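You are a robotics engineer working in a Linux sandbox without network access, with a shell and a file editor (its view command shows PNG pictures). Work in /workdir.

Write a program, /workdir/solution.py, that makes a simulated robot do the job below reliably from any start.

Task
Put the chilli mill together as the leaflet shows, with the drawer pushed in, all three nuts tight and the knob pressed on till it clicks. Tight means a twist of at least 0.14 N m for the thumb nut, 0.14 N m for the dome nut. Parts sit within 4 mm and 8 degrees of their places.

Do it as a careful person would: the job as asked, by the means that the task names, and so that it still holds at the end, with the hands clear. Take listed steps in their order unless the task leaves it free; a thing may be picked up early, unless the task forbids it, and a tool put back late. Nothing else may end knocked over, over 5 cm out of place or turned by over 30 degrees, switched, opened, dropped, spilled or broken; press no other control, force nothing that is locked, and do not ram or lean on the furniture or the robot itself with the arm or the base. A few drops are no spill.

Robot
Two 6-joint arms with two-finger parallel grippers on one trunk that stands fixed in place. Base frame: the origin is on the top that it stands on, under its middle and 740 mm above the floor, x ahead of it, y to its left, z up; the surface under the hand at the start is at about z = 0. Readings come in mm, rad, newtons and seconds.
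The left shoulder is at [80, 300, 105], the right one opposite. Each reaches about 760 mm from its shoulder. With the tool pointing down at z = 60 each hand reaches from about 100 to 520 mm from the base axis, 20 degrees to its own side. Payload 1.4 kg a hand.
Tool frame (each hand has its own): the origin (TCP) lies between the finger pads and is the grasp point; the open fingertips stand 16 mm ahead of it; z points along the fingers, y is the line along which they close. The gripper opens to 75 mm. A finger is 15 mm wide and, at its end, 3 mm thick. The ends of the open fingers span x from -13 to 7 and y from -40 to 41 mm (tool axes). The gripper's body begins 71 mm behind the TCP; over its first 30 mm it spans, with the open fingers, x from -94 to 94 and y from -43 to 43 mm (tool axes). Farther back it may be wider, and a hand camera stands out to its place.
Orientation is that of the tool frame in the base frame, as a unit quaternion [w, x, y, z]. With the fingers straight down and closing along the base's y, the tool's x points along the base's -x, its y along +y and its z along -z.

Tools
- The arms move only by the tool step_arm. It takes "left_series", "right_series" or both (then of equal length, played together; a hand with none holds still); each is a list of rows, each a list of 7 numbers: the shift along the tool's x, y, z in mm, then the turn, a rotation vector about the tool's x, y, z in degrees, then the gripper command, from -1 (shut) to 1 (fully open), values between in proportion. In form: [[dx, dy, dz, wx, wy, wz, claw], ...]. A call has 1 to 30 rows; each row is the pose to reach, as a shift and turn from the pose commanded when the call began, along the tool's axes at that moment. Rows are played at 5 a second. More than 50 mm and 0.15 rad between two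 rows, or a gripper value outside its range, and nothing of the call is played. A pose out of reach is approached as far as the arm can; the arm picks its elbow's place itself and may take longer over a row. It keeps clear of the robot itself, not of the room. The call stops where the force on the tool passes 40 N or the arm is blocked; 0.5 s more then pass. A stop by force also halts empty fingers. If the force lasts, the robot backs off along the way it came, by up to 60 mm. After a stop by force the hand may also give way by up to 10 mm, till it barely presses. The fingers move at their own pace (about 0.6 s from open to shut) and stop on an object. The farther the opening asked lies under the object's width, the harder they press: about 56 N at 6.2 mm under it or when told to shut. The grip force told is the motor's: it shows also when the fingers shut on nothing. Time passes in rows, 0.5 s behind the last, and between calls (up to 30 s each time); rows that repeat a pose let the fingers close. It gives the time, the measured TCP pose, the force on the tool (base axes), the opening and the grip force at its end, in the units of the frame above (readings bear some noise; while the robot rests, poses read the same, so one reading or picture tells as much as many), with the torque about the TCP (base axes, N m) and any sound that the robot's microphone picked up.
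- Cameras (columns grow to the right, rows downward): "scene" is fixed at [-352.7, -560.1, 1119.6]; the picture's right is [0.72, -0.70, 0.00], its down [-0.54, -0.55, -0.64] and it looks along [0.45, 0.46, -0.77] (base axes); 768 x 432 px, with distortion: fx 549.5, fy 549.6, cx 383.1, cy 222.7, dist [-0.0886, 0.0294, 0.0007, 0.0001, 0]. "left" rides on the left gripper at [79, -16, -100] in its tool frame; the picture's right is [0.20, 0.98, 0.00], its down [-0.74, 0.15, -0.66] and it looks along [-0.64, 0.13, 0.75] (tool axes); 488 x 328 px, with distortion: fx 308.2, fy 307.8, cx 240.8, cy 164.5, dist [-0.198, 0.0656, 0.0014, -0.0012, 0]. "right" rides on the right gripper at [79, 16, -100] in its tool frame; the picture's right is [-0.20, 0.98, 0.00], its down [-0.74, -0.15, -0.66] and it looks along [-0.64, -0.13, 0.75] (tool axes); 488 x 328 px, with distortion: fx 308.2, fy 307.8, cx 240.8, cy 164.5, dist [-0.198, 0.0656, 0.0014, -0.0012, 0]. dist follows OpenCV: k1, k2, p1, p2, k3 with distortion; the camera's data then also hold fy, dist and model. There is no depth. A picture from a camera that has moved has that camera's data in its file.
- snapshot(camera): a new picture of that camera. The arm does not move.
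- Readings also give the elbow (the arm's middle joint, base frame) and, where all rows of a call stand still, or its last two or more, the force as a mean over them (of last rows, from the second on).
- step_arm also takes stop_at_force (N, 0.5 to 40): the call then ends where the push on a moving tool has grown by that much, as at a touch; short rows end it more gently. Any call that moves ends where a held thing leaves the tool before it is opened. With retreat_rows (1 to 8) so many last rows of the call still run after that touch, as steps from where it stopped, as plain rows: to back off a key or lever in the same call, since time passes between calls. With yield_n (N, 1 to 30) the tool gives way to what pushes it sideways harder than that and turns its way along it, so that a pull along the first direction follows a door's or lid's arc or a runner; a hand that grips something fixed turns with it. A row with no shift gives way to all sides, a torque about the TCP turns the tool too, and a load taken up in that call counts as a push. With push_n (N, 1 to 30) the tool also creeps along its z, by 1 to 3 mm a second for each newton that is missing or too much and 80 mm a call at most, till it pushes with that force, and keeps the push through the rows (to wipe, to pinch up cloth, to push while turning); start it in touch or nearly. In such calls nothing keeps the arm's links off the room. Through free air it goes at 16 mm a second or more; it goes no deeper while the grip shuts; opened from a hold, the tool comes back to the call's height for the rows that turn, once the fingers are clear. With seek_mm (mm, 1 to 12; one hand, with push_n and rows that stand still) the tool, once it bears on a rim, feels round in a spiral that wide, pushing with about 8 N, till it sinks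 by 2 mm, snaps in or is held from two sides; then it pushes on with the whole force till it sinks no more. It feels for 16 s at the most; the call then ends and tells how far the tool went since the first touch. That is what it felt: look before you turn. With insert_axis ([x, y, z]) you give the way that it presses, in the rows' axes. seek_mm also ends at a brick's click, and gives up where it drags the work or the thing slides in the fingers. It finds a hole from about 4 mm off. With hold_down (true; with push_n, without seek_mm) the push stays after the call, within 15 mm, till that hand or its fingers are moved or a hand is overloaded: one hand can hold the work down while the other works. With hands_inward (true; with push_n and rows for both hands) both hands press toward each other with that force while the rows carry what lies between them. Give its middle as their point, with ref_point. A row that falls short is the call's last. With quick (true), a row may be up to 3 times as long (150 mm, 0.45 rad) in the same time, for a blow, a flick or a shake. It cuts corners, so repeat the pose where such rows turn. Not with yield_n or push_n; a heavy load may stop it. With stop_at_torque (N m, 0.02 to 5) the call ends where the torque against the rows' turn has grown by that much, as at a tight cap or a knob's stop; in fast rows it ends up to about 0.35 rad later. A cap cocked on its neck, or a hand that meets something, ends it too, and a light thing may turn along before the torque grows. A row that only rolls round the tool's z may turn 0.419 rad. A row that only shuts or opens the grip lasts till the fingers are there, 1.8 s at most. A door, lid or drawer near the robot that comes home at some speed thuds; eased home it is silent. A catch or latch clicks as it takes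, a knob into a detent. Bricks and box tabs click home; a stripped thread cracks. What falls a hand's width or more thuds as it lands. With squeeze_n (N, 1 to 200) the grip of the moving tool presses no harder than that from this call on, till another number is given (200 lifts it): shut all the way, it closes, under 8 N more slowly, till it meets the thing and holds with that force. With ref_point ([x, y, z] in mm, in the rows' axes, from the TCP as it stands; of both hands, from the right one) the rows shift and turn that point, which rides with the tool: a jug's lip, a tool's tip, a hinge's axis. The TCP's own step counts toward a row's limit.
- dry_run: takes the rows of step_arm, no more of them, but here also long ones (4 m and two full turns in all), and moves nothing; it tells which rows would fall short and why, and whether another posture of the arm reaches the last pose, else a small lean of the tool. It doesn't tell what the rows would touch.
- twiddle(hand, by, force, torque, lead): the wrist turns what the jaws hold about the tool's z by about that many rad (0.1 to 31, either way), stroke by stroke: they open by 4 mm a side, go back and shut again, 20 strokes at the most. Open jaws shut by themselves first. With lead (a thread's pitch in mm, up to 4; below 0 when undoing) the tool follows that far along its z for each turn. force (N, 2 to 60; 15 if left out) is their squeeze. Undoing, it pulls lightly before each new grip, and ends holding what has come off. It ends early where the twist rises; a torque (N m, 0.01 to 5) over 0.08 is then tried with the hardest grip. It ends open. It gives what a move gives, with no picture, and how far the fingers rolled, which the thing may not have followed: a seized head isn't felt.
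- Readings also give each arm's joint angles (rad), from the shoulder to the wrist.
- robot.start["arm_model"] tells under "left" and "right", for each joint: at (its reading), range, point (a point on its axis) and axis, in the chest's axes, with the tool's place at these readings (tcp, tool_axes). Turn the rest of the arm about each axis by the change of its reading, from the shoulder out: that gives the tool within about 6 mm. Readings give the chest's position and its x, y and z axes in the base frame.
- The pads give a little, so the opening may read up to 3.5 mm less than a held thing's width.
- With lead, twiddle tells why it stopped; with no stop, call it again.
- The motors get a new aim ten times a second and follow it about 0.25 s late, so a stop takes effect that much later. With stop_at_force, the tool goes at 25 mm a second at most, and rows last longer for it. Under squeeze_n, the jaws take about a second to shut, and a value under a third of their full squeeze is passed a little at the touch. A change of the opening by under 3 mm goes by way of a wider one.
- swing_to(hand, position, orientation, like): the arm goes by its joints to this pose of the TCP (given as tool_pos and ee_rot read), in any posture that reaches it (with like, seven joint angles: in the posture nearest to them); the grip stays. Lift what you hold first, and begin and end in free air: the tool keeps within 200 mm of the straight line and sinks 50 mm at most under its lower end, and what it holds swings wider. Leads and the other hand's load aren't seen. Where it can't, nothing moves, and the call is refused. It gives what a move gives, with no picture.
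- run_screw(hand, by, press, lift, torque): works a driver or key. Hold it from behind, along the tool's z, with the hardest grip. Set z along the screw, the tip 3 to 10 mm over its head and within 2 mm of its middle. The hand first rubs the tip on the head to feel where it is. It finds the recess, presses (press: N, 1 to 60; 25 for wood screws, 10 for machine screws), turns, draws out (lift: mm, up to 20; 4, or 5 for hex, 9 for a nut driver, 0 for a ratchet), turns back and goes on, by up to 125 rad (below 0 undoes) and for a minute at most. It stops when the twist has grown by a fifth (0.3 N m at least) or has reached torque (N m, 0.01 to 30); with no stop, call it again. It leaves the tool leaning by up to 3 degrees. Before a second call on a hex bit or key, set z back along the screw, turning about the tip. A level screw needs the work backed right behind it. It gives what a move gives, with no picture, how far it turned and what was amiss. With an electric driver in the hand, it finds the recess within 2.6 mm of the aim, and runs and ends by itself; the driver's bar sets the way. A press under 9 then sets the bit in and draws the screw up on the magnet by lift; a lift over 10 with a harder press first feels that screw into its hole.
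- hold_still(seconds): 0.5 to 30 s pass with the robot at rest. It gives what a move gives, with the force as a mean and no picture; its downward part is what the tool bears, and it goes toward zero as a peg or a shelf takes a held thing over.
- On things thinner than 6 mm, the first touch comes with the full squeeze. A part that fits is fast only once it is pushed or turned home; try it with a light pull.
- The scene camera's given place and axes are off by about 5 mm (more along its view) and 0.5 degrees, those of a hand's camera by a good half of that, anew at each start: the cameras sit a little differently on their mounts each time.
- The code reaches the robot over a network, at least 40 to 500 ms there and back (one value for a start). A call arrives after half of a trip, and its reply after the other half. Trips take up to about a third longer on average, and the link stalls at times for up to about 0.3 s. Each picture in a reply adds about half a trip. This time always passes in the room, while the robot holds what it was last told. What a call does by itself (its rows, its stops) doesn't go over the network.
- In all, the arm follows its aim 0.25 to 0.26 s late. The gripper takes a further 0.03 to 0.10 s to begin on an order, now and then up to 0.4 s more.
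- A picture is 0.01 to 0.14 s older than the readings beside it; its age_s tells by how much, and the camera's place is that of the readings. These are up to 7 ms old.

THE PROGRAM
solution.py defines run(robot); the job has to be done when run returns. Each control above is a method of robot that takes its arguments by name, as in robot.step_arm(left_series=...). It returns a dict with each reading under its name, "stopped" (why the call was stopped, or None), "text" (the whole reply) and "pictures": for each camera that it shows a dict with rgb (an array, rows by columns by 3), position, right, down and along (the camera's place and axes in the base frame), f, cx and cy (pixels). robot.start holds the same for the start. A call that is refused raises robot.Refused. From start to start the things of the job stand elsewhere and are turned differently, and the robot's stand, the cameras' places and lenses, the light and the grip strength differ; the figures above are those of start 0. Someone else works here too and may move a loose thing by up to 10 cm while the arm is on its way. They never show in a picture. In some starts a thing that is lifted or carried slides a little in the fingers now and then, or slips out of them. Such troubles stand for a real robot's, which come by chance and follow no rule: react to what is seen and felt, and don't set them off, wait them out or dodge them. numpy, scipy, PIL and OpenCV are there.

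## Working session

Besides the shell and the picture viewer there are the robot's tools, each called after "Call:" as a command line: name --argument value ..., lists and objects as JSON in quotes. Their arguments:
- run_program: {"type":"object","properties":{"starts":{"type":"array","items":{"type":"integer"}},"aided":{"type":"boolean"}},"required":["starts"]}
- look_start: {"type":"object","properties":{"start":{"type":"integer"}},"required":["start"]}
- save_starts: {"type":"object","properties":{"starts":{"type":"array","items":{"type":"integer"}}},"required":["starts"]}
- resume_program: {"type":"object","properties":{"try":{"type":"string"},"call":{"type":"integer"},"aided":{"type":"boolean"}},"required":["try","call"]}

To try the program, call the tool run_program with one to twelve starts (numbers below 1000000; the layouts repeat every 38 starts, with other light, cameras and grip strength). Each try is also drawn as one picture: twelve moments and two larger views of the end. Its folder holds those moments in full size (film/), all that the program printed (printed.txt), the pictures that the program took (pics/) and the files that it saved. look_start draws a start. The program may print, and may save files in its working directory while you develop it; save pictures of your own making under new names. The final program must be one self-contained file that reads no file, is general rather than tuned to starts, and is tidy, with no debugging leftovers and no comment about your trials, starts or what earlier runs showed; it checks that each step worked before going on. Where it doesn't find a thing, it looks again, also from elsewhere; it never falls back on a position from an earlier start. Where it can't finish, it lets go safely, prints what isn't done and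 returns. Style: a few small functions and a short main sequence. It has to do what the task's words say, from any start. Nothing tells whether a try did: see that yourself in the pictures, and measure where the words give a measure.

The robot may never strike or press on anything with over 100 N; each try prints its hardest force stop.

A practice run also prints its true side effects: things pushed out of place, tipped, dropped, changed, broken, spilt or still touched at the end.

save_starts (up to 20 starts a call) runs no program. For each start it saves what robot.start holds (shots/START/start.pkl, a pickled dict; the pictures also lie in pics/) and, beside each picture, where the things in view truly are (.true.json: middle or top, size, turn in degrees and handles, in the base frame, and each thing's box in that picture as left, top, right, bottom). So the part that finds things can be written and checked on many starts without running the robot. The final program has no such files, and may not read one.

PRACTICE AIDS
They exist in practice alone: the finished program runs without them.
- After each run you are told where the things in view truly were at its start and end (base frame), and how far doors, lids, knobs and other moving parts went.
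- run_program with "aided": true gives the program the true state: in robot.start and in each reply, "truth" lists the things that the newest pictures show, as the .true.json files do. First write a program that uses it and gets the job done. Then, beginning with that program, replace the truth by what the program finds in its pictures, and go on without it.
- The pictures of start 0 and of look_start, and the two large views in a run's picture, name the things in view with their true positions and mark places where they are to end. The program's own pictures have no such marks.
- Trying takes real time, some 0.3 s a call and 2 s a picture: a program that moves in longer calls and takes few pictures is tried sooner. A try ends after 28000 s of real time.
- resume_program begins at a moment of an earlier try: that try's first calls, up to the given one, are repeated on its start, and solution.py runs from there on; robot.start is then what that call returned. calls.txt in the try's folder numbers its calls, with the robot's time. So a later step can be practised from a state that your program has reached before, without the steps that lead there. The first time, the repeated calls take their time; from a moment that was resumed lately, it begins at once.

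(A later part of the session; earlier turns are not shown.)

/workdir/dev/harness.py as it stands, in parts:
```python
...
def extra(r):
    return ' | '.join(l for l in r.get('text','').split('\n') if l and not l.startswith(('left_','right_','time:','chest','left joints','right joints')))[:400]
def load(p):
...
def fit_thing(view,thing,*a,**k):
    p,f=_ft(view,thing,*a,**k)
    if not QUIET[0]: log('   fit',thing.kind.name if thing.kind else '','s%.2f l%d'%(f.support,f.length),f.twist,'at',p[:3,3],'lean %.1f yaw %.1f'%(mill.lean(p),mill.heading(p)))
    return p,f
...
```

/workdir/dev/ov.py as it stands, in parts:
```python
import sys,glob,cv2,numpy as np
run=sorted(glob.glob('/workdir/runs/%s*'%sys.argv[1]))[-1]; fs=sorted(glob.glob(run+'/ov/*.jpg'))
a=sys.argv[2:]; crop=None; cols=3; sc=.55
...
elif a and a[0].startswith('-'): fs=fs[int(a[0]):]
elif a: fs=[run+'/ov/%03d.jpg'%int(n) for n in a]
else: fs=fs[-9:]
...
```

Call:
run_program --starts '[2,6,8,11,3,29,4,10]' --aided true

```text
start 2: the program ran to its end; ended at 148 s after 82 calls; force stops 0; side effects: none; picture: runs/013_start2/film.png
truly, at the start (base frame, mm): mill drawer middle [251.0, 361.0, 31.0], turned 146.0 degrees; burr spindle middle [395.0, 155.0, 71.0], turned -90.0 degrees; burr ring middle [476.0, -4.0, 19.0], turned -162.0 degrees; mill hopper middle [402.0, -289.0, 39.0], turned -103.0 degrees; hopper lid middle [433.0, 277.0, 21.0], turned -7.0 degrees; spacer ring middle [170.0, 251.0, 14.0], turned -100.0 degrees; mill crank middle [294.0, -123.0, 23.0], turned 18.0 degrees; thumb nut middle [203.0, 56.0, 18.0], turned -167.0 degrees; thumb nut middle [491.0, -154.0, 18.0], turned 8.0 degrees; dome nut middle [208.0, -303.0, 20.0], turned -158.0 degrees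; crank knob middle [297.0, -207.0, 28.0], turned 51.0 degrees; brown drumette middle [270.0, -438.0, 18.0], turned -176.0 degrees; yellow drumette middle [270.0, -499.0, 19.0], turned -2.0 degrees; oblong dish middle [270.0, -500.0, 6.0], turned 180.0 degrees; mill case middle [310.0, 10.0, 59.0], turned -90.0 degrees; white prep board middle [335.0, 10.0, 5.0], turned -90.0 degrees
truly, at the end (base frame, mm): mill drawer middle [251.0, 361.0, 31.0], turned 146.0 degrees; burr spindle middle [315.0, 10.0, 137.0], turned -93.0 degrees; mill hopper middle [402.0, -289.0, 39.0], turned -103.0 degrees; hopper lid middle [433.0, 277.0, 21.0], turned -7.0 degrees; spacer ring middle [170.0, 251.0, 13.0], turned -100.0 degrees; mill crank middle [294.0, -123.0, 23.0], turned 18.0 degrees; thumb nut middle [203.0, 56.0, 18.0], turned -167.0 degrees; thumb nut middle [491.0, -154.0, 18.0], turned 8.0 degrees; dome nut middle [208.0, -303.0, 20.0], turned -158.0 degrees; crank knob middle [297.0, -207.0, 28.0], turned 51.0 degrees; white prep board middle [335.0, 10.0, 5.0], turned -90.0 degrees; mill case middle [310.0, 10.0, 59.0], turned -90.0 degrees; brown drumette middle [270.0, -438.0, 18.0], turned -176.0 degrees; yellow drumette middle [270.0, -499.0, 19.0], turned -2.0 degrees; oblong dish middle [270.0, -500.0, 6.0], turned 180.0 degrees; red drumette middle [270.0, -562.0, 18.0], turned 176.0 degrees
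calls 82 sim 148 real 266 cpu 11

start 6: the program ran to its end; ended at 45 s after 24 calls; force stops 0; side effects: ml spindle is still touched; picture: runs/013_start6/film.png
truly, at the start (base frame, mm): mill drawer middle [224.0, 374.0, 31.0], turned -101.0 degrees; burr spindle middle [395.0, 205.0, 71.0], turned -90.0 degrees; burr ring middle [211.0, -72.0, 19.0], turned -168.0 degrees; mill hopper middle [342.0, -140.0, 39.0], turned 178.0 degrees; hopper lid middle [458.0, 162.0, 21.0], turned -96.0 degrees; spacer ring middle [302.0, 274.0, 16.0], turned 115.0 degrees; mill crank middle [246.0, -301.0, 23.0], turned 45.0 degrees; thumb nut middle [146.0, 47.0, 8.0], turned 13.0 degrees; thumb nut middle [480.0, -130.0, 18.0], turned 100.0 degrees; dome nut middle [268.0, -214.0, 20.0], turned -111.0 degrees; crank knob middle [152.0, -82.0, 18.0], turned -84.0 degrees; yellow drumette middle [270.0, -449.0, 19.0], turned -2.0 degrees; oblong dish middle [270.0, -450.0, 6.0], turned 180.0 degrees; mill case middle [310.0, 60.0, 59.0], turned -90.0 degrees; white prep board middle [335.0, 60.0, 5.0], turned -90.0 degrees; red drumette middle [270.0, -512.0, 18.0], turned 176.0 degrees
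truly, at the end (base frame, mm): mill drawer middle [224.0, 374.0, 31.0], turned -101.0 degrees; burr spindle middle [388.0, 207.0, 73.0], turned -106.0 degrees; burr ring middle [211.0, -72.0, 19.0], turned -168.0 degrees; mill hopper middle [342.0, -140.0, 39.0], turned 178.0 degrees; hopper lid middle [458.0, 162.0, 21.0], turned -96.0 degrees; spacer ring middle [302.0, 274.0, 16.0], turned 115.0 degrees; mill crank middle [246.0, -301.0, 23.0], turned 45.0 degrees; thumb nut middle [146.0, 47.0, 8.0], turned 13.0 degrees; thumb nut middle [480.0, -130.0, 18.0], turned 100.0 degrees; dome nut middle [268.0, -214.0, 20.0], turned -111.0 degrees; crank knob middle [152.0, -82.0, 18.0], turned -84.0 degrees; mill case middle [310.0, 60.0, 59.0], turned -90.0 degrees; white prep board middle [335.0, 60.0, 5.0], turned -90.0 degrees; leaflet middle [615.0, 78.0, 133.0], turned -89.0 degrees; brown drumette middle [270.0, -388.0, 18.0], turned -176.0 degrees; yellow drumette middle [270.0, -449.0, 19.0], turned -2.0 degrees
calls 24 sim 44 real 45 cpu 4

start 8: the program ran to its end; ended at 241 s after 122 calls; force stops 0; side effects: ml lid is still touched; picture: runs/013_start8/film.png
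truly, at the start (base frame, mm): mill drawer middle [277.0, 405.0, 29.0], turned -69.0 degrees; burr spindle middle [395.0, 155.0, 71.0], turned -90.0 degrees; burr ring middle [290.0, -151.0, 19.0], turned 107.0 degrees; mill hopper middle [357.0, -278.0, 39.0], turned 171.0 degrees; hopper lid middle [462.0, 181.0, 21.0], turned -112.0 degrees; spacer ring middle [430.0, 66.0, 16.0], turned 12.0 degrees; mill crank middle [137.0, 127.0, 19.0], turned 163.0 degrees; thumb nut middle [181.0, 7.0, 18.0], turned 87.0 degrees; thumb nut middle [145.0, -119.0, 8.0], turned -154.0 degrees; dome nut middle [177.0, -286.0, 20.0], turned 175.0 degrees; crank knob middle [236.0, -367.0, 28.0], turned 46.0 degrees; brown drumette middle [270.0, -438.0, 18.0], turned -176.0 degrees; oblong dish middle [270.0, -500.0, 6.0], turned 180.0 degrees; mill case middle [310.0, 10.0, 59.0], turned -90.0 degrees; white prep board middle [335.0, 10.0, 5.0], turned -90.0 degrees; leaflet middle [615.0, 10.0, 133.0], turned -90.0 degrees
truly, at the end (base frame, mm): mill drawer middle [277.0, 405.0, 29.0], turned -69.0 degrees; burr spindle middle [324.0, 5.0, 138.0], turned -91.0 degrees; burr ring middle [316.0, 10.0, 92.0], turned -180.0 degrees; mill hopper middle [315.0, 10.0, 119.0], turned -90.0 degrees; hopper lid middle [327.0, 2.0, 162.0], turned -91.0 degrees; spacer ring middle [430.0, 66.0, 16.0], turned 12.0 degrees; mill crank middle [137.0, 127.0, 19.0], turned 163.0 degrees; thumb nut middle [181.0, 7.0, 18.0], turned 87.0 degrees; thumb nut middle [145.0, -119.0, 8.0], turned -154.0 degrees; dome nut middle [177.0, -286.0, 20.0], turned 175.0 degrees; crank knob middle [236.0, -367.0, 28.0], turned 46.0 degrees; mill case middle [310.0, 10.0, 59.0], turned -90.0 degrees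; white prep board middle [335.0, 10.0, 5.0], turned -90.0 degrees; brown drumette middle [270.0, -438.0, 18.0], turned -176.0 degrees; yellow drumette middle [270.0, -499.0, 19.0], turned -2.0 degrees; oblong dish middle [270.0, -500.0, 6.0], turned 180.0 degrees
calls 122 sim 240 real 460 cpu 18

start 11: the program ran to its end; ended at 176 s after 78 calls; force stops 0; side effects: ml spindle is still touched; picture: runs/013_start11/film.png
truly, at the start (base frame, mm): mill drawer middle [290.0, 188.0, 31.0], turned 162.0 degrees; burr spindle middle [395.0, 155.0, 71.0], turned -90.0 degrees; burr ring middle [149.0, 147.0, 9.0], turned -19.0 degrees; mill hopper middle [431.0, -209.0, 39.0], turned -102.0 degrees; hopper lid middle [421.0, 250.0, 21.0], turned 50.0 degrees; spacer ring middle [109.0, 65.0, 6.0], turned 60.0 degrees; mill crank middle [218.0, -193.0, 23.0], turned -145.0 degrees; thumb nut middle [165.0, -297.0, 11.0], turned -176.0 degrees; thumb nut middle [205.0, -81.0, 18.0], turned 89.0 degrees; dome nut middle [490.0, -43.0, 20.0], turned 109.0 degrees; crank knob middle [123.0, -219.0, 18.0], turned -76.0 degrees; brown drumette middle [270.0, -438.0, 18.0], turned -176.0 degrees; oblong dish middle [270.0, -500.0, 6.0], turned 180.0 degrees; mill case middle [310.0, 10.0, 59.0], turned -90.0 degrees; white prep board middle [335.0, 10.0, 5.0], turned -90.0 degrees; leaflet middle [618.0, -7.0, 133.0], turned -90.0 degrees
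truly, at the end (base frame, mm): mill drawer middle [290.0, 188.0, 31.0], turned 162.0 degrees; burr spindle middle [312.0, 13.0, 143.0], turned -84.0 degrees; burr ring middle [149.0, 147.0, 9.0], turned -19.0 degrees; mill hopper middle [431.0, -209.0, 39.0], turned -102.0 degrees; hopper lid middle [421.0, 250.0, 21.0], turned 50.0 degrees; spacer ring middle [109.0, 65.0, 6.0], turned 60.0 degrees; mill crank middle [218.0, -193.0, 23.0], turned -145.0 degrees; thumb nut middle [165.0, -297.0, 11.0], turned -176.0 degrees; thumb nut middle [205.0, -81.0, 18.0], turned 89.0 degrees; dome nut middle [490.0, -43.0, 20.0], turned 109.0 degrees; crank knob middle [123.0, -219.0, 18.0], turned -76.0 degrees; mill case middle [310.0, 10.0, 59.0], turned -90.0 degrees; white prep board middle [335.0, 10.0, 5.0], turned -90.0 degrees; brown drumette middle [270.0, -438.0, 18.0], turned -176.0 degrees; yellow drumette middle [270.0, -499.0, 19.0], turned -2.0 degrees; oblong dish middle [270.0, -500.0, 6.0], turned 180.0 degrees
calls 78 sim 175 real 300 cpu 9

start 3: the program ran to its end; ended at 94 s after 48 calls; force stops 0; side effects: ml drawer is still touched; picture: runs/013_start3/film.png
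truly, at the start (base frame, mm): mill drawer middle [356.0, 293.0, 31.0], turned -19.0 degrees; burr spindle middle [395.0, 155.0, 71.0], turned -90.0 degrees; burr ring middle [426.0, 21.0, 19.0], turned 124.0 degrees; mill hopper middle [413.0, -183.0, 39.0], turned -13.0 degrees; hopper lid middle [136.0, 112.0, 11.0], turned 91.0 degrees; spacer ring middle [445.0, 148.0, 16.0], turned 170.0 degrees; mill crank middle [240.0, -268.0, 23.0], turned -57.0 degrees; thumb nut middle [188.0, 11.0, 18.0], turned 27.0 degrees; thumb nut middle [438.0, -76.0, 18.0], turned 5.0 degrees; dome nut middle [142.0, -85.0, 10.0], turned 4.0 degrees; crank knob middle [402.0, -328.0, 28.0], turned -103.0 degrees; yellow drumette middle [270.0, -499.0, 19.0], turned -2.0 degrees; oblong dish middle [270.0, -500.0, 6.0], turned 180.0 degrees; mill case middle [310.0, 10.0, 59.0], turned -90.0 degrees; white prep board middle [335.0, 10.0, 5.0], turned -90.0 degrees; red drumette middle [270.0, -562.0, 18.0], turned 176.0 degrees
truly, at the end (base frame, mm): mill drawer middle [201.0, 9.0, 57.0], turned -92.0 degrees; burr spindle middle [395.0, 155.0, 71.0], turned -90.0 degrees; burr ring middle [426.0, 21.0, 19.0], turned 124.0 degrees; mill hopper middle [413.0, -183.0, 39.0], turned -13.0 degrees; hopper lid middle [136.0, 112.0, 11.0], turned 91.0 degrees; spacer ring middle [445.0, 148.0, 16.0], turned 170.0 degrees; mill crank middle [240.0, -268.0, 23.0], turned -57.0 degrees; thumb nut middle [438.0, -76.0, 18.0], turned 5.0 degrees; dome nut middle [142.0, -85.0, 10.0], turned 4.0 degrees; crank knob middle [402.0, -328.0, 28.0], turned -103.0 degrees; mill case middle [310.0, 10.0, 59.0], turned -90.0 degrees; white prep board middle [335.0, 10.0, 5.0], turned -90.0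 degrees; brown drumette middle [270.0, -438.0, 18.0], turned -176.0 degrees; oblong dish middle [270.0, -500.0, 6.0], turned 180.0 degrees; dip tub middle [310.0, -700.0, 17.0], turned -90.0 degrees; leaflet middle [621.0, -2.0, 133.0], turned -90.0 degrees
calls 48 sim 94 real 173 cpu 6

start 29: the program ran to its end; ended at 32 s after 19 calls; force stops 0; side effects: ml drawer is still touched; picture: runs/013_start29/film.png
truly, at the start (base frame, mm): mill drawer middle [265.0, 323.0, 31.0], turned 71.0 degrees; burr spindle middle [395.0, 155.0, 71.0], turned -90.0 degrees; burr ring middle [442.0, 235.0, 19.0], turned -116.0 degrees; mill hopper middle [448.0, -168.0, 39.0], turned 93.0 degrees; hopper lid middle [144.0, 208.0, 11.0], turned 178.0 degrees; spacer ring middle [325.0, 139.0, 16.0], turned -161.0 degrees; mill crank middle [158.0, -1.0, 20.0], turned -129.0 degrees; thumb nut middle [336.0, 198.0, 18.0], turned -77.0 degrees; thumb nut middle [165.0, -194.0, 10.0], turned 13.0 degrees; dome nut middle [271.0, -216.0, 20.0], turned -14.0 degrees; crank knob middle [233.0, -135.0, 28.0], turned 19.0 degrees; oblong dish middle [270.0, -500.0, 6.0], turned 180.0 degrees; mill case middle [310.0, 10.0, 59.0], turned -90.0 degrees; white prep board middle [335.0, 10.0, 5.0], turned -90.0 degrees; red drumette middle [270.0, -562.0, 18.0], turned 176.0 degrees; leaflet middle [615.0, 10.0, 133.0], turned -90.0 degrees
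truly, at the end (base frame, mm): mill drawer middle [268.0, 323.0, 59.0], turned 71.0 degrees; burr spindle middle [395.0, 155.0, 71.0], turned -90.0 degrees; burr ring middle [442.0, 235.0, 19.0], turned -116.0 degrees; mill hopper middle [448.0, -168.0, 39.0], turned 93.0 degrees; hopper lid middle [144.0, 208.0, 11.0], turned 178.0 degrees; spacer ring middle [325.0, 139.0, 16.0], turned -161.0 degrees; mill crank middle [158.0, -1.0, 20.0], turned -129.0 degrees; thumb nut middle [336.0, 198.0, 18.0], turned -77.0 degrees; thumb nut middle [165.0, -194.0, 10.0], turned 13.0 degrees; dome nut middle [271.0, -216.0, 20.0], turned -14.0 degrees; crank knob middle [233.0, -135.0, 28.0], turned 19.0 degrees; brown drumette middle [270.0, -438.0, 18.0], turned -176.0 degrees; yellow drumette middle [270.0, -499.0, 19.0], turned -2.0 degrees; oblong dish middle [270.0, -500.0, 6.0], turned 180.0 degrees; mill case middle [310.0, 10.0, 59.0], turned -90.0 degrees; white prep board middle [335.0, 10.0, 5.0], turned -90.0 degrees
calls 19 sim 32 real 32 cpu 3

start 4: the program ran to its end; ended at 106 s after 50 calls; force stops 0; side effects: ml drawer is still touched; picture: runs/013_start4/film.png
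truly, at the start (base frame, mm): mill drawer middle [210.0, 434.0, 31.0], turned 62.0 degrees; burr spindle middle [395.0, 255.0, 71.0], turned -90.0 degrees; burr ring middle [125.0, 119.0, 9.0], turned 165.0 degrees; mill hopper middle [415.0, -95.0, 39.0], turned -56.0 degrees; hopper lid middle [450.0, 184.0, 21.0], turned -116.0 degrees; spacer ring middle [128.0, 227.0, 6.0], turned 56.0 degrees; mill crank middle [137.0, -180.0, 13.0], turned 114.0 degrees; thumb nut middle [269.0, -40.0, 18.0], turned 104.0 degrees; thumb nut middle [195.0, 94.0, 18.0], turned -23.0 degrees; dome nut middle [125.0, -10.0, 10.0], turned -137.0 degrees; crank knob middle [209.0, -214.0, 28.0], turned -61.0 degrees; brown drumette middle [270.0, -338.0, 18.0], turned -176.0 degrees; mill case middle [310.0, 110.0, 59.0], turned -90.0 degrees; oblong dish middle [270.0, -400.0, 6.0], turned 180.0 degrees; white prep board middle [335.0, 110.0, 5.0], turned -90.0 degrees; red drumette middle [270.0, -462.0, 18.0], turned 176.0 degrees
truly, at the end (base frame, mm): mill drawer middle [202.0, 110.0, 57.0], turned -93.0 degrees; burr spindle middle [395.0, 255.0, 71.0], turned -90.0 degrees; burr ring middle [125.0, 119.0, 9.0], turned 165.0 degrees; mill hopper middle [415.0, -95.0, 39.0], turned -56.0 degrees; hopper lid middle [450.0, 184.0, 21.0], turned -116.0 degrees; spacer ring middle [128.0, 227.0, 6.0], turned 56.0 degrees; mill crank middle [137.0, -180.0, 13.0], turned 114.0 degrees; thumb nut middle [269.0, -40.0, 18.0], turned 104.0 degrees; dome nut middle [125.0, -10.0, 10.0], turned -137.0 degrees; crank knob middle [209.0, -214.0, 28.0], turned -61.0 degrees; mill case middle [310.0, 110.0, 59.0], turned -90.0 degrees; white prep board middle [335.0, 110.0, 5.0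], turned -90.0 degrees; yellow drumette middle [270.0, -399.0, 19.0], turned -2.0 degrees; brown drumette middle [270.0, -338.0, 18.0], turned -176.0 degrees; oblong dish middle [270.0, -400.0, 6.0], turned 180.0 degrees; red drumette middle [270.0, -462.0, 18.0], turned 176.0 degrees
calls 50 sim 106 real 199 cpu 7

start 10: the program ran to its end; ended at 42 s after 21 calls; force stops 0; side effects: ml drawer is still touched; picture: runs/013_start10/film.png
truly, at the start (base frame, mm): mill drawer middle [243.0, 469.0, 31.0], turned 123.0 degrees; burr spindle middle [395.0, 255.0, 71.0], turned -90.0 degrees; burr ring middle [177.0, 215.0, 19.0], turned 143.0 degrees; mill hopper middle [185.0, -144.0, 39.0], turned -142.0 degrees; hopper lid middle [403.0, 367.0, 21.0], turned 37.0 degrees; spacer ring middle [344.0, 283.0, 16.0], turned 29.0 degrees; mill crank middle [441.0, 101.0, 23.0], turned -55.0 degrees; thumb nut middle [476.0, -141.0, 18.0], turned 143.0 degrees; thumb nut middle [469.0, -28.0, 18.0], turned -2.0 degrees; dome nut middle [126.0, 117.0, 10.0], turned -47.0 degrees; crank knob middle [284.0, -269.0, 28.0], turned 143.0 degrees; mill case middle [310.0, 110.0, 59.0], turned -90.0 degrees; oblong dish middle [270.0, -400.0, 6.0], turned 180.0 degrees; white prep board middle [335.0, 110.0, 5.0], turned -90.0 degrees; red drumette middle [270.0, -462.0, 18.0], turned 176.0 degrees; leaflet middle [617.0, 126.0, 133.0], turned -89.0 degrees
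truly, at the end (base frame, mm): mill drawer middle [243.0, 470.0, 60.0], turned 124.0 degrees; burr spindle middle [395.0, 255.0, 71.0], turned -90.0 degrees; burr ring middle [177.0, 215.0, 19.0], turned 143.0 degrees; mill hopper middle [185.0, -144.0, 39.0], turned -142.0 degrees; hopper lid middle [403.0, 367.0, 21.0], turned 37.0 degrees; spacer ring middle [344.0, 283.0, 16.0], turned 29.0 degrees; mill crank middle [441.0, 101.0, 23.0], turned -55.0 degrees; thumb nut middle [476.0, -141.0, 18.0], turned 143.0 degrees; thumb nut middle [469.0, -28.0, 18.0], turned -2.0 degrees; dome nut middle [126.0, 117.0, 10.0], turned -47.0 degrees; crank knob middle [284.0, -269.0, 28.0], turned 143.0 degrees; yellow drumette middle [270.0, -399.0, 19.0], turned -2.0 degrees; brown drumette middle [270.0, -338.0, 18.0], turned -176.0 degrees; oblong dish middle [270.0, -400.0, 6.0], turned 180.0 degrees; dip tub middle [310.0, -600.0, 17.0], turned -90.0 degrees; mill case middle [310.0, 110.0, 59.0], turned -90.0 degrees
calls 21 sim 42 real 43 cpu 3
```

```bash
cd /workdir; cat > dev/o.sh <<'E'
#!/bin/bash
# o.sh RUN lo hi [pattern-to-drop]
f=$(ls -d /workdir/runs/$1* | head -1)/out.txt
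awk -v lo=$2 -v hi=$3 '{n=substr($1,2)+0} n>=lo&&n<=hi' $f | grep -vE "${4:-XXXX}" | sed -E 's/ [0-9]+s\]/]/; s/([0-9]\.[0-9])[0-9]/\1/g; s/\. /  /g; s/\.\]/]/g; s/ +/ /g; s/\[ /[/g; s/ \]/]/g' | sed -E 's/ s0\./ s./' | cut -c1-190
E
chmod +x dev/o.sh; sed -i "s/'s%.2f l%d'%(f.support,f.length)/'s%d l%d'%(100*f.support,f.length)/g" dev/harness.py; grep -E "TROUBLE|DONE" runs/013_*/out.txt | cut -c1-170; dev/o.sh 013_start6 12 30; dev/o.sh 013_start29 12 30;  dev/o.sh 013_start3 20 33
```

```text
runs/013_start10/out.txt:[21 42s] TROUBLE d the drawer is not in the fingers
runs/013_start11/out.txt:[78 175s] TROUBLE s the spindle does not go down
runs/013_start2/out.txt:[43 75s] DONE s [-0.56 -0.8  66.26 -0.81  0.32 -1.7 ]
runs/013_start2/out.txt:[71 126s] DONE r [-0.04 -0.22 71.75  0.02 -0.44  0.18]
runs/013_start2/out.txt:[82 148s] TROUBLE h the hopper is not in the fingers
runs/013_start29/out.txt:[19 32s] TROUBLE d the drawer is not in the fingers
runs/013_start3/out.txt:[48 94s] TROUBLE d the drawer does not go in
runs/013_start4/out.txt:[50 106s] TROUBLE d the drawer does not go in
runs/013_start6/out.txt:[24 44s] TROUBLE s the spindle does not show in the fingers
runs/013_start8/out.txt:[36 65s] DONE s [-0.88 -1.66 65.73 -0.87  0.3  -1.11]
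runs/013_start8/out.txt:[63 117s] DONE r [ -0.12  -1.81  71.67  -1.37  -1.82 -92.64]
runs/013_start8/out.txt:[98 189s] DONE h [-0.47 -0.33 80.74  0.38 -0.63  0.14]
runs/013_start8/out.txt:[122 240s] TROUBLE l the lid does not show in the fingers
[12] plan ['spindle'] -> left 0.0 tilt 15 az -0
[15] sight left s.8 l276 [1.6 0.4 0.7 0.0 0.3 0.0]
[15] fit spindle s.5 l572 [2.4 -0.0 -1.4 -0.2 -0.1 1.1] at [397.5 204.7 8.5] lean 0.3 yaw 1.1
[16] settle miss [-2.4 -0.3 -2.3] [-3 3 5 4 -1 -2] trim [2 -2 -3 -2 1 1] slack 0.6
[17] sight left s.6 l640 [1.6 2.5 -0.2 -0.1 0.1 0.2]
[17] fit spindle s.6 l580 [0.1 -0.3 -0.7 -0.0 -0.5 -0.3] at [398.3 204.3 7.7] lean 0.7 yaw 0.8
[18] settle miss [0.2 0.5 -2.9] [3 8 2 -3 1 -1] trim [1 -7 -5 -0 0 2] slack 0.7
[19] sight left s.7 l610 [0.7 0.4 -0.7 0.2 0.1 0.1]
[19] fit spindle s.6 l578 [1.2 -0.5 -0.5 0.1 -0 0.1] at [399.5 203.9 7.2] lean 0.7 yaw 1.0
[20] settle miss [1.3 -0.4 -0.3] [-1 5 -4 -1 -2 1] trim [1 -11 -1 1 1 1] slack 0.7
[21] sight left s.6 l560 [0.6 -0.2 -0.1 0.0 0.1 0.1]
[21] fit spindle s.6 l607 [0.6 -0.2 -0.0 -0.0 0.4 0.0] at [399.7 203.7 7.1] lean 0.3 yaw 1.1
[24] sight left s.8 l280 [-0.6 -0.0 -0.6 0.1 -0.1 -0.2]
[24] fit spindle s.1 l575 [2.7 -0.2 2.3 0.5 -2.8 1.8] at [397.4 204.8 34.6] lean 2.6 yaw -1.2
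[24] fit spindle s.3 l730 [12.9 0.3 13.6 -0.0 3.6 1.8] at [384.5 205.9 21.3] lean 3.9 yaw -1.0
[24] TROUBLE s the spindle does not show in the fingers
[12] plan ['drawer'] -> left 0.5 tilt 8 az 180
[15] sight left s.4 l112 [2 -0.4 1.8 0.1 0.7 0.1]
[15] fit drawer s.6 l1255 [-6.1 0.7 -0.0 0.5 2.0 0.4] at [263.4 322.2 9.7] lean 2.1 yaw 161.5
[16] settle miss [-1.3 0.5 -0.9] [3 6 0 3 -1 -4] trim [-2 -4 -0 -2 1 3] slack 0.4
[17] fit drawer s.5 l1719 [-0.7 0.7 -0.1 -0.2 -0.5 0.2] at [262.9 322.9 9.7] lean 1.5 yaw 161.7
[19] TROUBLE d the drawer is not in the fingers
[22] fit drawer s.6 l1817 [-0.0 0.1 -0.0 0.1 -0.0 -0.0] at [353.7 289.9 40.0] lean 0.5 yaw 71.1
[22] taken tcp [353.5 288.2 70.8] w 55.3 F [] T [] load [353.7 289.9 40.0] lean 0.5
[24] sight left s.5 l789 [-4.7 -3.2 -1.1 0.5 -0.4 -0.2]
[24] fit drawer s.6 l1819 [0.0 -0.0 -0.1 0.1 -0.2 -0.0] at [172.4 12.6 47.3] lean 0.7 yaw 0.3
[25] settle miss [0.4 -0.2 -1.2] [-0 4 0 -2 -2 -1] trim [1 -8 -3 -1 2 0] slack 0.4
[26] sight left s.3 l864 [-0.5 -1.0 1.2 -0.0 -0.0 -0.3]
[26] fit drawer s.5 l1810 [-0.0 0.0 0.0 -0.0 0.0 -0.0] at [186.6 10.7 40.1] lean 2.9 yaw -0.4
[26] align [] -> True
[29] sight left s.4 l900 [-0.8 -0.5 0.4 -0.0 -0.1 -0.7]
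[29] fit drawer s.5 l1816 [0.0 -0.0 -0.0 0.0 -0.1 0.0] at [192.4 13.0 38.9] lean 5.2 yaw -3.6
[30] settle miss [-0.0 0.9 -1.3] [3 2 3 0 4 -0] trim [-1 -9 -5 -1 -1 1] slack 0.4
[31] sight left s.4 l884 [1.1 -1.1 -0.8 0.2 -0.0 0.3]
[31] fit drawer s.5 l1812 [-0 -0 0.0 0.1 0.0 -0.0] at [188.0 11.8 38.3] lean 3.3 yaw 0.6
[32] settle miss [-0.1 0.1 -0.5] [-1 -1 4 -4 -1 -0] trim [-1 -8 -7 2 -0 1] slack 0.4
[33] sight left s.3 l881 [0.2 -0.0 -0.1 -0.0 -0.0 -0.0]
[33] fit drawer s.5 l1811 [-0.0 0 0.0 0.0 0.0 -0.0] at [186.9 10.1 39.7] lean 3.0 yaw 0.0
[33] align [] -> True
```

```bash
cd /workdir; python - <<'E'
import cv2,numpy as np,glob
ims=[]
for s,ids in ((3,(24,26,29)),(6,(21,24)),(8,(122,))):
    for i in ids:
        im=cv2.imread(f'runs/013_start{s}/ov/{i:03d}.jpg'); ims.append(cv2.resize(im,(537,361),interpolation=cv2.INTER_AREA))
cv2.imwrite('/tmp/a.png',np.vstack([np.hstack(ims[:3]),np.hstack(ims[3:])]))
import sys; sys.path.insert(0,'/workdir/dev')
import harness as H
for s,lo in ((29,18),(10,20),(6,22),(2,81)):
    L=H.load(f'/workdir/runs/013_start{s}')
    for i,(n,k,r,_) in enumerate(L):
        sd='left' if 'left_series' in k else 'right'
        if i>=lo and n!='snapshot': print(s,i,n,len(k.get(sd+'_series',[])),r['time'],r[sd+'_tool_pos'],r[sd+'_width'],r[sd+'_gripper_force'],r['stopped'],H.extra(r))
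E
dev/o.sh 013_start11 24 48 sight;  dev/o.sh 013_start8 100 130 sight
```

```text
29 18 step_arm 2 30.1 [270.4, 319.5, 44.5] 63.6 49.7 None 
29 19 step_arm 4 31.5 [273.4, 319.6, 73.2] 63.6 50.1 None 
10 20 step_arm 2 40.1 [249.1, 476.0, 48.4] 63.7 60.4 None 
10 21 step_arm 4 41.7 [250.2, 476.3, 78.0] 63.7 59.5 None 
6 22 step_arm 2 42.7 [396.0, 201.0, 75.7] 11.3 51.8 None 
6 23 step_arm 4 44.3 [394.2, 201.7, 107.0] 11.3 52.0 None 
2 81 step_arm 2 146.2 [353.6, -216.2, 35.3] 0.0 43.1 None 
2 82 step_arm 4 147.5 [346.2, -204.4, 41.4] 0.0 43.1 None 
[24] fit spindle s.4 l449 [0.5 -0.2 -0.9 -1.3 -0.3 -3.2] at [311.3 11.3 106.4] lean 0.7 yaw 3.1
[25] settle miss [-1.7 1.8 -3.3] [-1 3 9 4 -4 -6] trim [-0 -8 -12 -1 2 3] slack 0.2
[26] fit spindle s.3 l449 [-1.0 -0.1 1.1 0.2 1 2.4] at [314.1 12.0 89.6] lean 2.1 yaw -2.2
[27] settle miss [-0.1 -0.2 -2.9] [-1 11 -4 5 2 7] trim [0 -16 -9 -4 0 -2] slack 0.2
[28] fit spindle s.3 l440 [-1.4 -0.2 1.7 -0.4 1.4 0.6] at [316.1 9.6 89.8] lean 2.2 yaw -1.0
[29] settle miss [-0.2 -0.1 0.1] [-1 1 -1 1 1 2] trim [1 -16 -8 -5 -0 -3] slack 0.2
[30] fit spindle s.3 l444 [-0.0 0.0 0.4 -0.0 0.0 0.0] at [315.8 9.4 94.2] lean 0.1 yaw -0.2
[30] align [] -> True
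[33] fit spindle s.3 l366 [-0.8 -0.2 -0.4 0.0 -1.2 0.5] at [316.6 7.2 81.6] lean 2.2 yaw -0.6
[34] settle miss [0.3 0.0 4.2] [0 -12 -0 -3 -1 1] trim [0 -8 -8 -3 0 -4] slack 0.2
[35] fit spindle s.4 l445 [0.8 0.2 0.0 -0.0 1.2 -0.0] at [316.3 10.6 98.6] lean 0.4 yaw 0.1
[36] settle miss [-0.5 0.0 -3.3] [-1 8 2 1 -0 -1] trim [1 -13 -10 -4 0 -3] slack 0.2
[37] fit spindle s.3 l441 [0.0 -0.0 -0.1 0.3 -0.0 0.7] at [315.3 10.3 91.1] lean 0.5 yaw -0.5
[38] settle miss [0.3 0.6 -0.7] [1 2 -1 2 -1 0] trim [0 -15 -10 -5 1 -3] slack 0.2
[39] fit spindle s.4 l440 [-0.0 0.0 0.1 -0.0 0.2 -0.1] at [316.2 10.6 93.7] lean 0.4 yaw 0.3
[39] align [] -> True
[42] fit spindle s.3 l361 [-0.4 -0.2 -0.5 -0.2 -1.5 -0.5] at [316.4 6.9 80.7] lean 2.4 yaw 0.5
[43] settle miss [0.5 -0.8 3.0] [0 -7 -2 -4 0 -2] trim [0 -10 -8 -3 1 -1] slack 0.2
[44] fit spindle s.4 l440 [0.6 0.1 0.1 -0.1 1.1 -0.2] at [317.4 10.2 97.1] lean 0.4 yaw 0.6
[45] settle miss [0.2 0.3 -3.8] [3 10 0 2 3 -1] trim [-2 -18 -8 -4 -1 -1] slack 0.2
[46] fit spindle s.3 l436 [-0.2 -0.2 -0.4 0.2 -1.1 0.6] at [316.3 9.9 90.9] lean 0.5 yaw -0.5
[47] settle miss [0.4 -0.0 4.2] [0 -10 -3 -1 0 3] trim [-2 -11 -6 -4 -1 -2] slack 0.2
[48] fit spindle s.3 l445 [0.5 0.1 0.5 -0.2 0.5 -0.2] at [316.6 9.4 98.5] lean 0.4 yaw 0.2
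[48] align [] -> False
[102] fit lid s.6 l691 [1.2 -2.2 -3.1 -0.8 -1.0 0.9] at [463.4 178.5 7.3] lean 1.4 yaw -21.1
[103] settle miss [-0.3 1.0 -0.5] [2 1 1 2 1 2] trim [-2 -0 -0 -1 -1 -1] slack 0.9
[104] fit lid s.5 l794 [0.0 -0.4 0.3 -1.2 -1.1 -1.4] at [463.7 177.8 7.7] lean 3.1 yaw -22.5
[107] fit lid s.4 l732 [0.2 0.0 -0.6 -0.2 -0.2 0.0] at [460.9 178.1 37.6] lean 3.0 yaw -20.9
[107] taken tcp [456.8 183.2 62.6] w 22.7 F [] T [] load [460.9 178.1 37.6] lean 3.0
[109] fit lid s.4 l736 [0.3 -0.0 -0.3 -0.1 0.1 -0.0] at [320.9 0.8 215.4] lean 1.4 yaw -0.1
[110] settle miss [-0.3 -0.1 -5.0] [0 13 -0 7 2 -3] trim [-2 -10 -0 -7 -2 0] slack 0.1
[111] fit lid s.4 l732 [-0.1 0.0 0.1 0.2 0.1 0.5] at [315.5 9.3 197.5] lean 1.3 yaw -0.5
[112] settle miss [-0.5 0.1 -1.6] [-1 2 3 1 -1 1] trim [-1 -11 -2 -7 -1 -0] slack 0.2
[113] fit lid s.4 l733 [-0.2 0 0.2 -0.1 0.0 -0.1] at [315.6 9.4 200.9] lean 0.4 yaw 0.3
[113] align [] -> True
[116] fit lid s.4 l732 [0.1 -0.0 -0.1 -0.2 -0.2 -0.3] at [314.6 8.9 178.2] lean 0.3 yaw -0.1
[119] fit lid s.3 l667 [-0.7 0.1 0.2 -0.1 -2.0 -0.1] at [317.3 7.9 154.6] lean 2.4 yaw 0.1
[119] fit lid s.3 l776 [8.8 0.0 -4.0 0.3 -10.8 0.5] at [310.5 11.7 154.2] lean 11.2 yaw -0.7
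[122] fit lid s.2 l653 [7 0.4 2.6 1.5 -9.4 4.1] at [319.4 7.7 146.3] lean 12.2 yaw -4.1
[122] fit lid s.1 l554 [6.0 0.4 3.5 0.9 -11.6 3.4] at [321.0 6.8 145.6] lean 14.3 yaw -3.3
[122] TROUBLE l the lid does not show in the fingers
```

View /tmp/a.png

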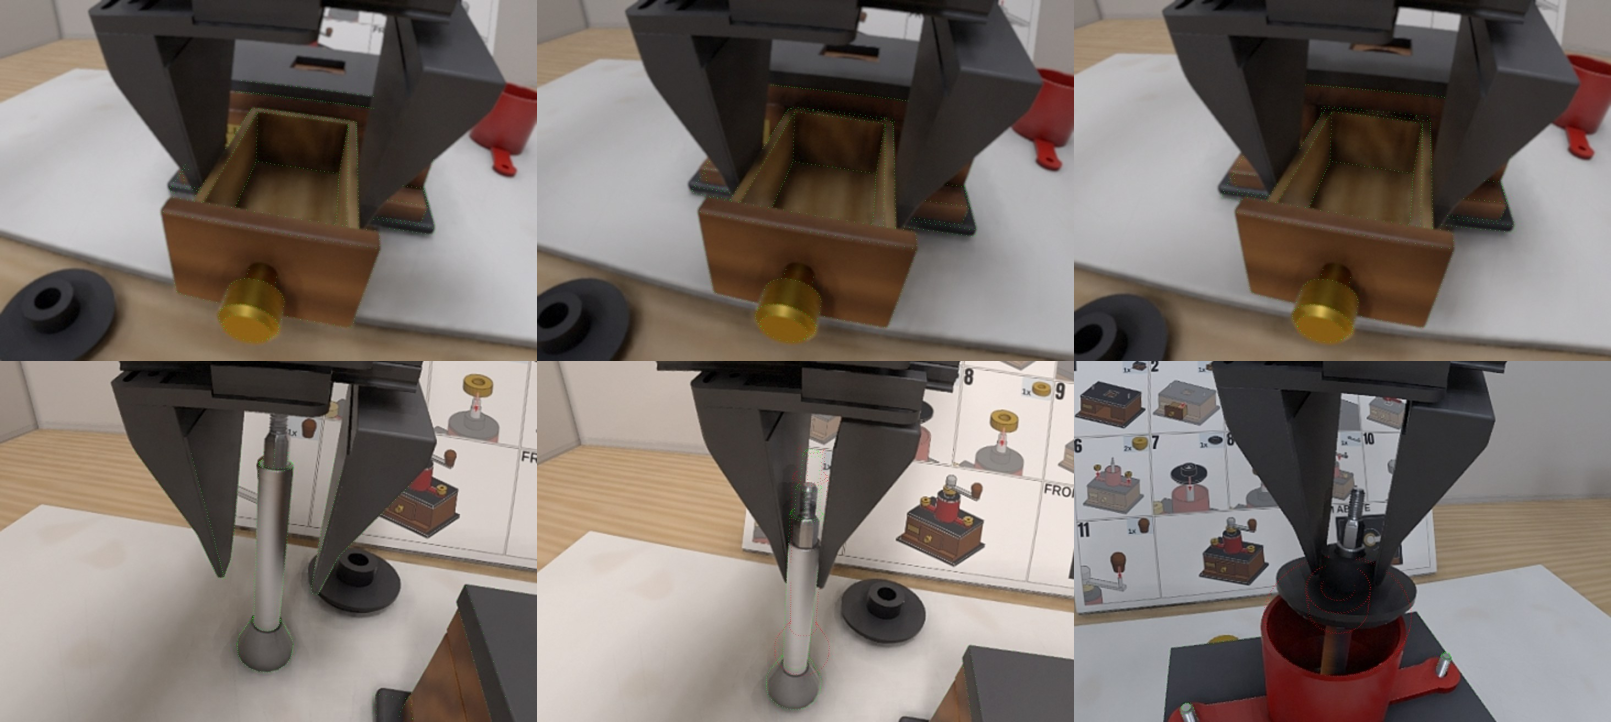

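```bash
cd /workdir; cat > dev/z.py <<'E'
"""z.py run:id[,x,y,w] ...  crops of overlays"""
import sys,glob,cv2,numpy as np
ims=[]
for a in sys.argv[1:]:
    r,rest=a.split(':'); v=[int(x) for x in rest.split(',')]; run=sorted(glob.glob('/workdir/runs/%s'%r.replace('_','_start',1)))[-1]
    im=cv2.imread(run+'/ov/%03d.jpg'%v[0])
    if im is None: im=cv2.resize(cv2.imread(glob.glob(run+'/pics/%03d_*.png'%v[0])[0])[::-1,::-1],None,fx=2,fy=2,interpolation=cv2.INTER_CUBIC)
    if len(v)>1: x,y,w=v[1:]; h=w*3//4; x=int(np.clip(x-w//2,0,im.shape[1]-w)); y=int(np.clip(y-h//2,0,im.shape[0]-h)); im=im[y:y+h,x:x+w]
    else: im=im[:,50:926]
    im=cv2.resize(im,(500,375),interpolation=cv2.INTER_AREA if im.shape[1]>500 else cv2.INTER_CUBIC); cv2.putText(im,a,(3,16),0,.5,(0,255,255),1); ims.append(im)
c=min(3,len(ims))
while len(ims)%c: ims.append(ims[0]*0)
cv2.imwrite('/tmp/a.png',np.vstack([np.hstack(ims[i:i+c]) for i in range(0,len(ims),c)]))
E
python dev/z.py 013_11:30 013_11:30,490,540,260 013_11:33,490,540,260 013_8:104,490,420,340 013_8:116,490,380,400 013_8:119,490,380,400
python - <<'E'
import sys; sys.path.insert(0,'/workdir/dev')
import harness as H
for s,ids,nm in ((11,(24,30,33,39,42),['spindle']),(8,(104,107,113,116,119,122),['lid','spindle']),(3,(26,29,33,36),['drawer','case'])):
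    L=H.load(f'/workdir/runs/013_start{s}')
    for i in ids: print(s,i,[(t['centre'],t['yaw'],t['tilt']) for t in L[i][2]['truth'] if any(n in t['name'] for n in nm)])
E
```

```text
11 24 [([310.0, 11.0, 167.0], -89.0, 1)]
11 30 [([313.0, 13.0, 158.0], -89.0, 2)]
11 33 [([312.0, 13.0, 144.0], -89.0, 3)]
11 39 [([314.0, 14.0, 157.0], -88.0, 2)]
11 42 [([312.0, 12.0, 143.0], -88.0, 3)]
8 104 [([315.0, 10.0, 137.0], -91.0, 0), ([463.0, 181.0, 21.0], -112.0, 0)]
8 107 [([315.0, 10.0, 137.0], -91.0, 0), ([460.0, 181.0, 49.0], -112.0, 0)]
8 113 [([315.0, 10.0, 137.0], -91.0, 0), ([313.0, 9.0, 210.0], -91.0, 4)]
8 116 [([315.0, 10.0, 137.0], -91.0, 0), ([313.0, 9.0, 188.0], -92.0, 3)]
8 119 [([315.0, 9.0, 137.0], -91.0, 1), ([315.0, 9.0, 164.0], -92.0, 3)]
8 122 [([324.0, 5.0, 138.0], -91.0, 10), ([327.0, 2.0, 162.0], -91.0, 11)]
3 26 [([195.0, 8.0, 59.0], -90.0, 2), ([310.0, 10.0, 59.0], -90.0, 0)]
3 29 [([201.0, 10.0, 58.0], -93.0, 4), ([310.0, 10.0, 59.0], -90.0, 0)]
3 33 [([195.0, 7.0, 58.0], -89.0, 2), ([310.0, 10.0, 59.0], -90.0, 0)]
3 36 [([201.0, 9.0, 57.0], -93.0, 4), ([310.0, 10.0, 59.0], -90.0, 0)]
```

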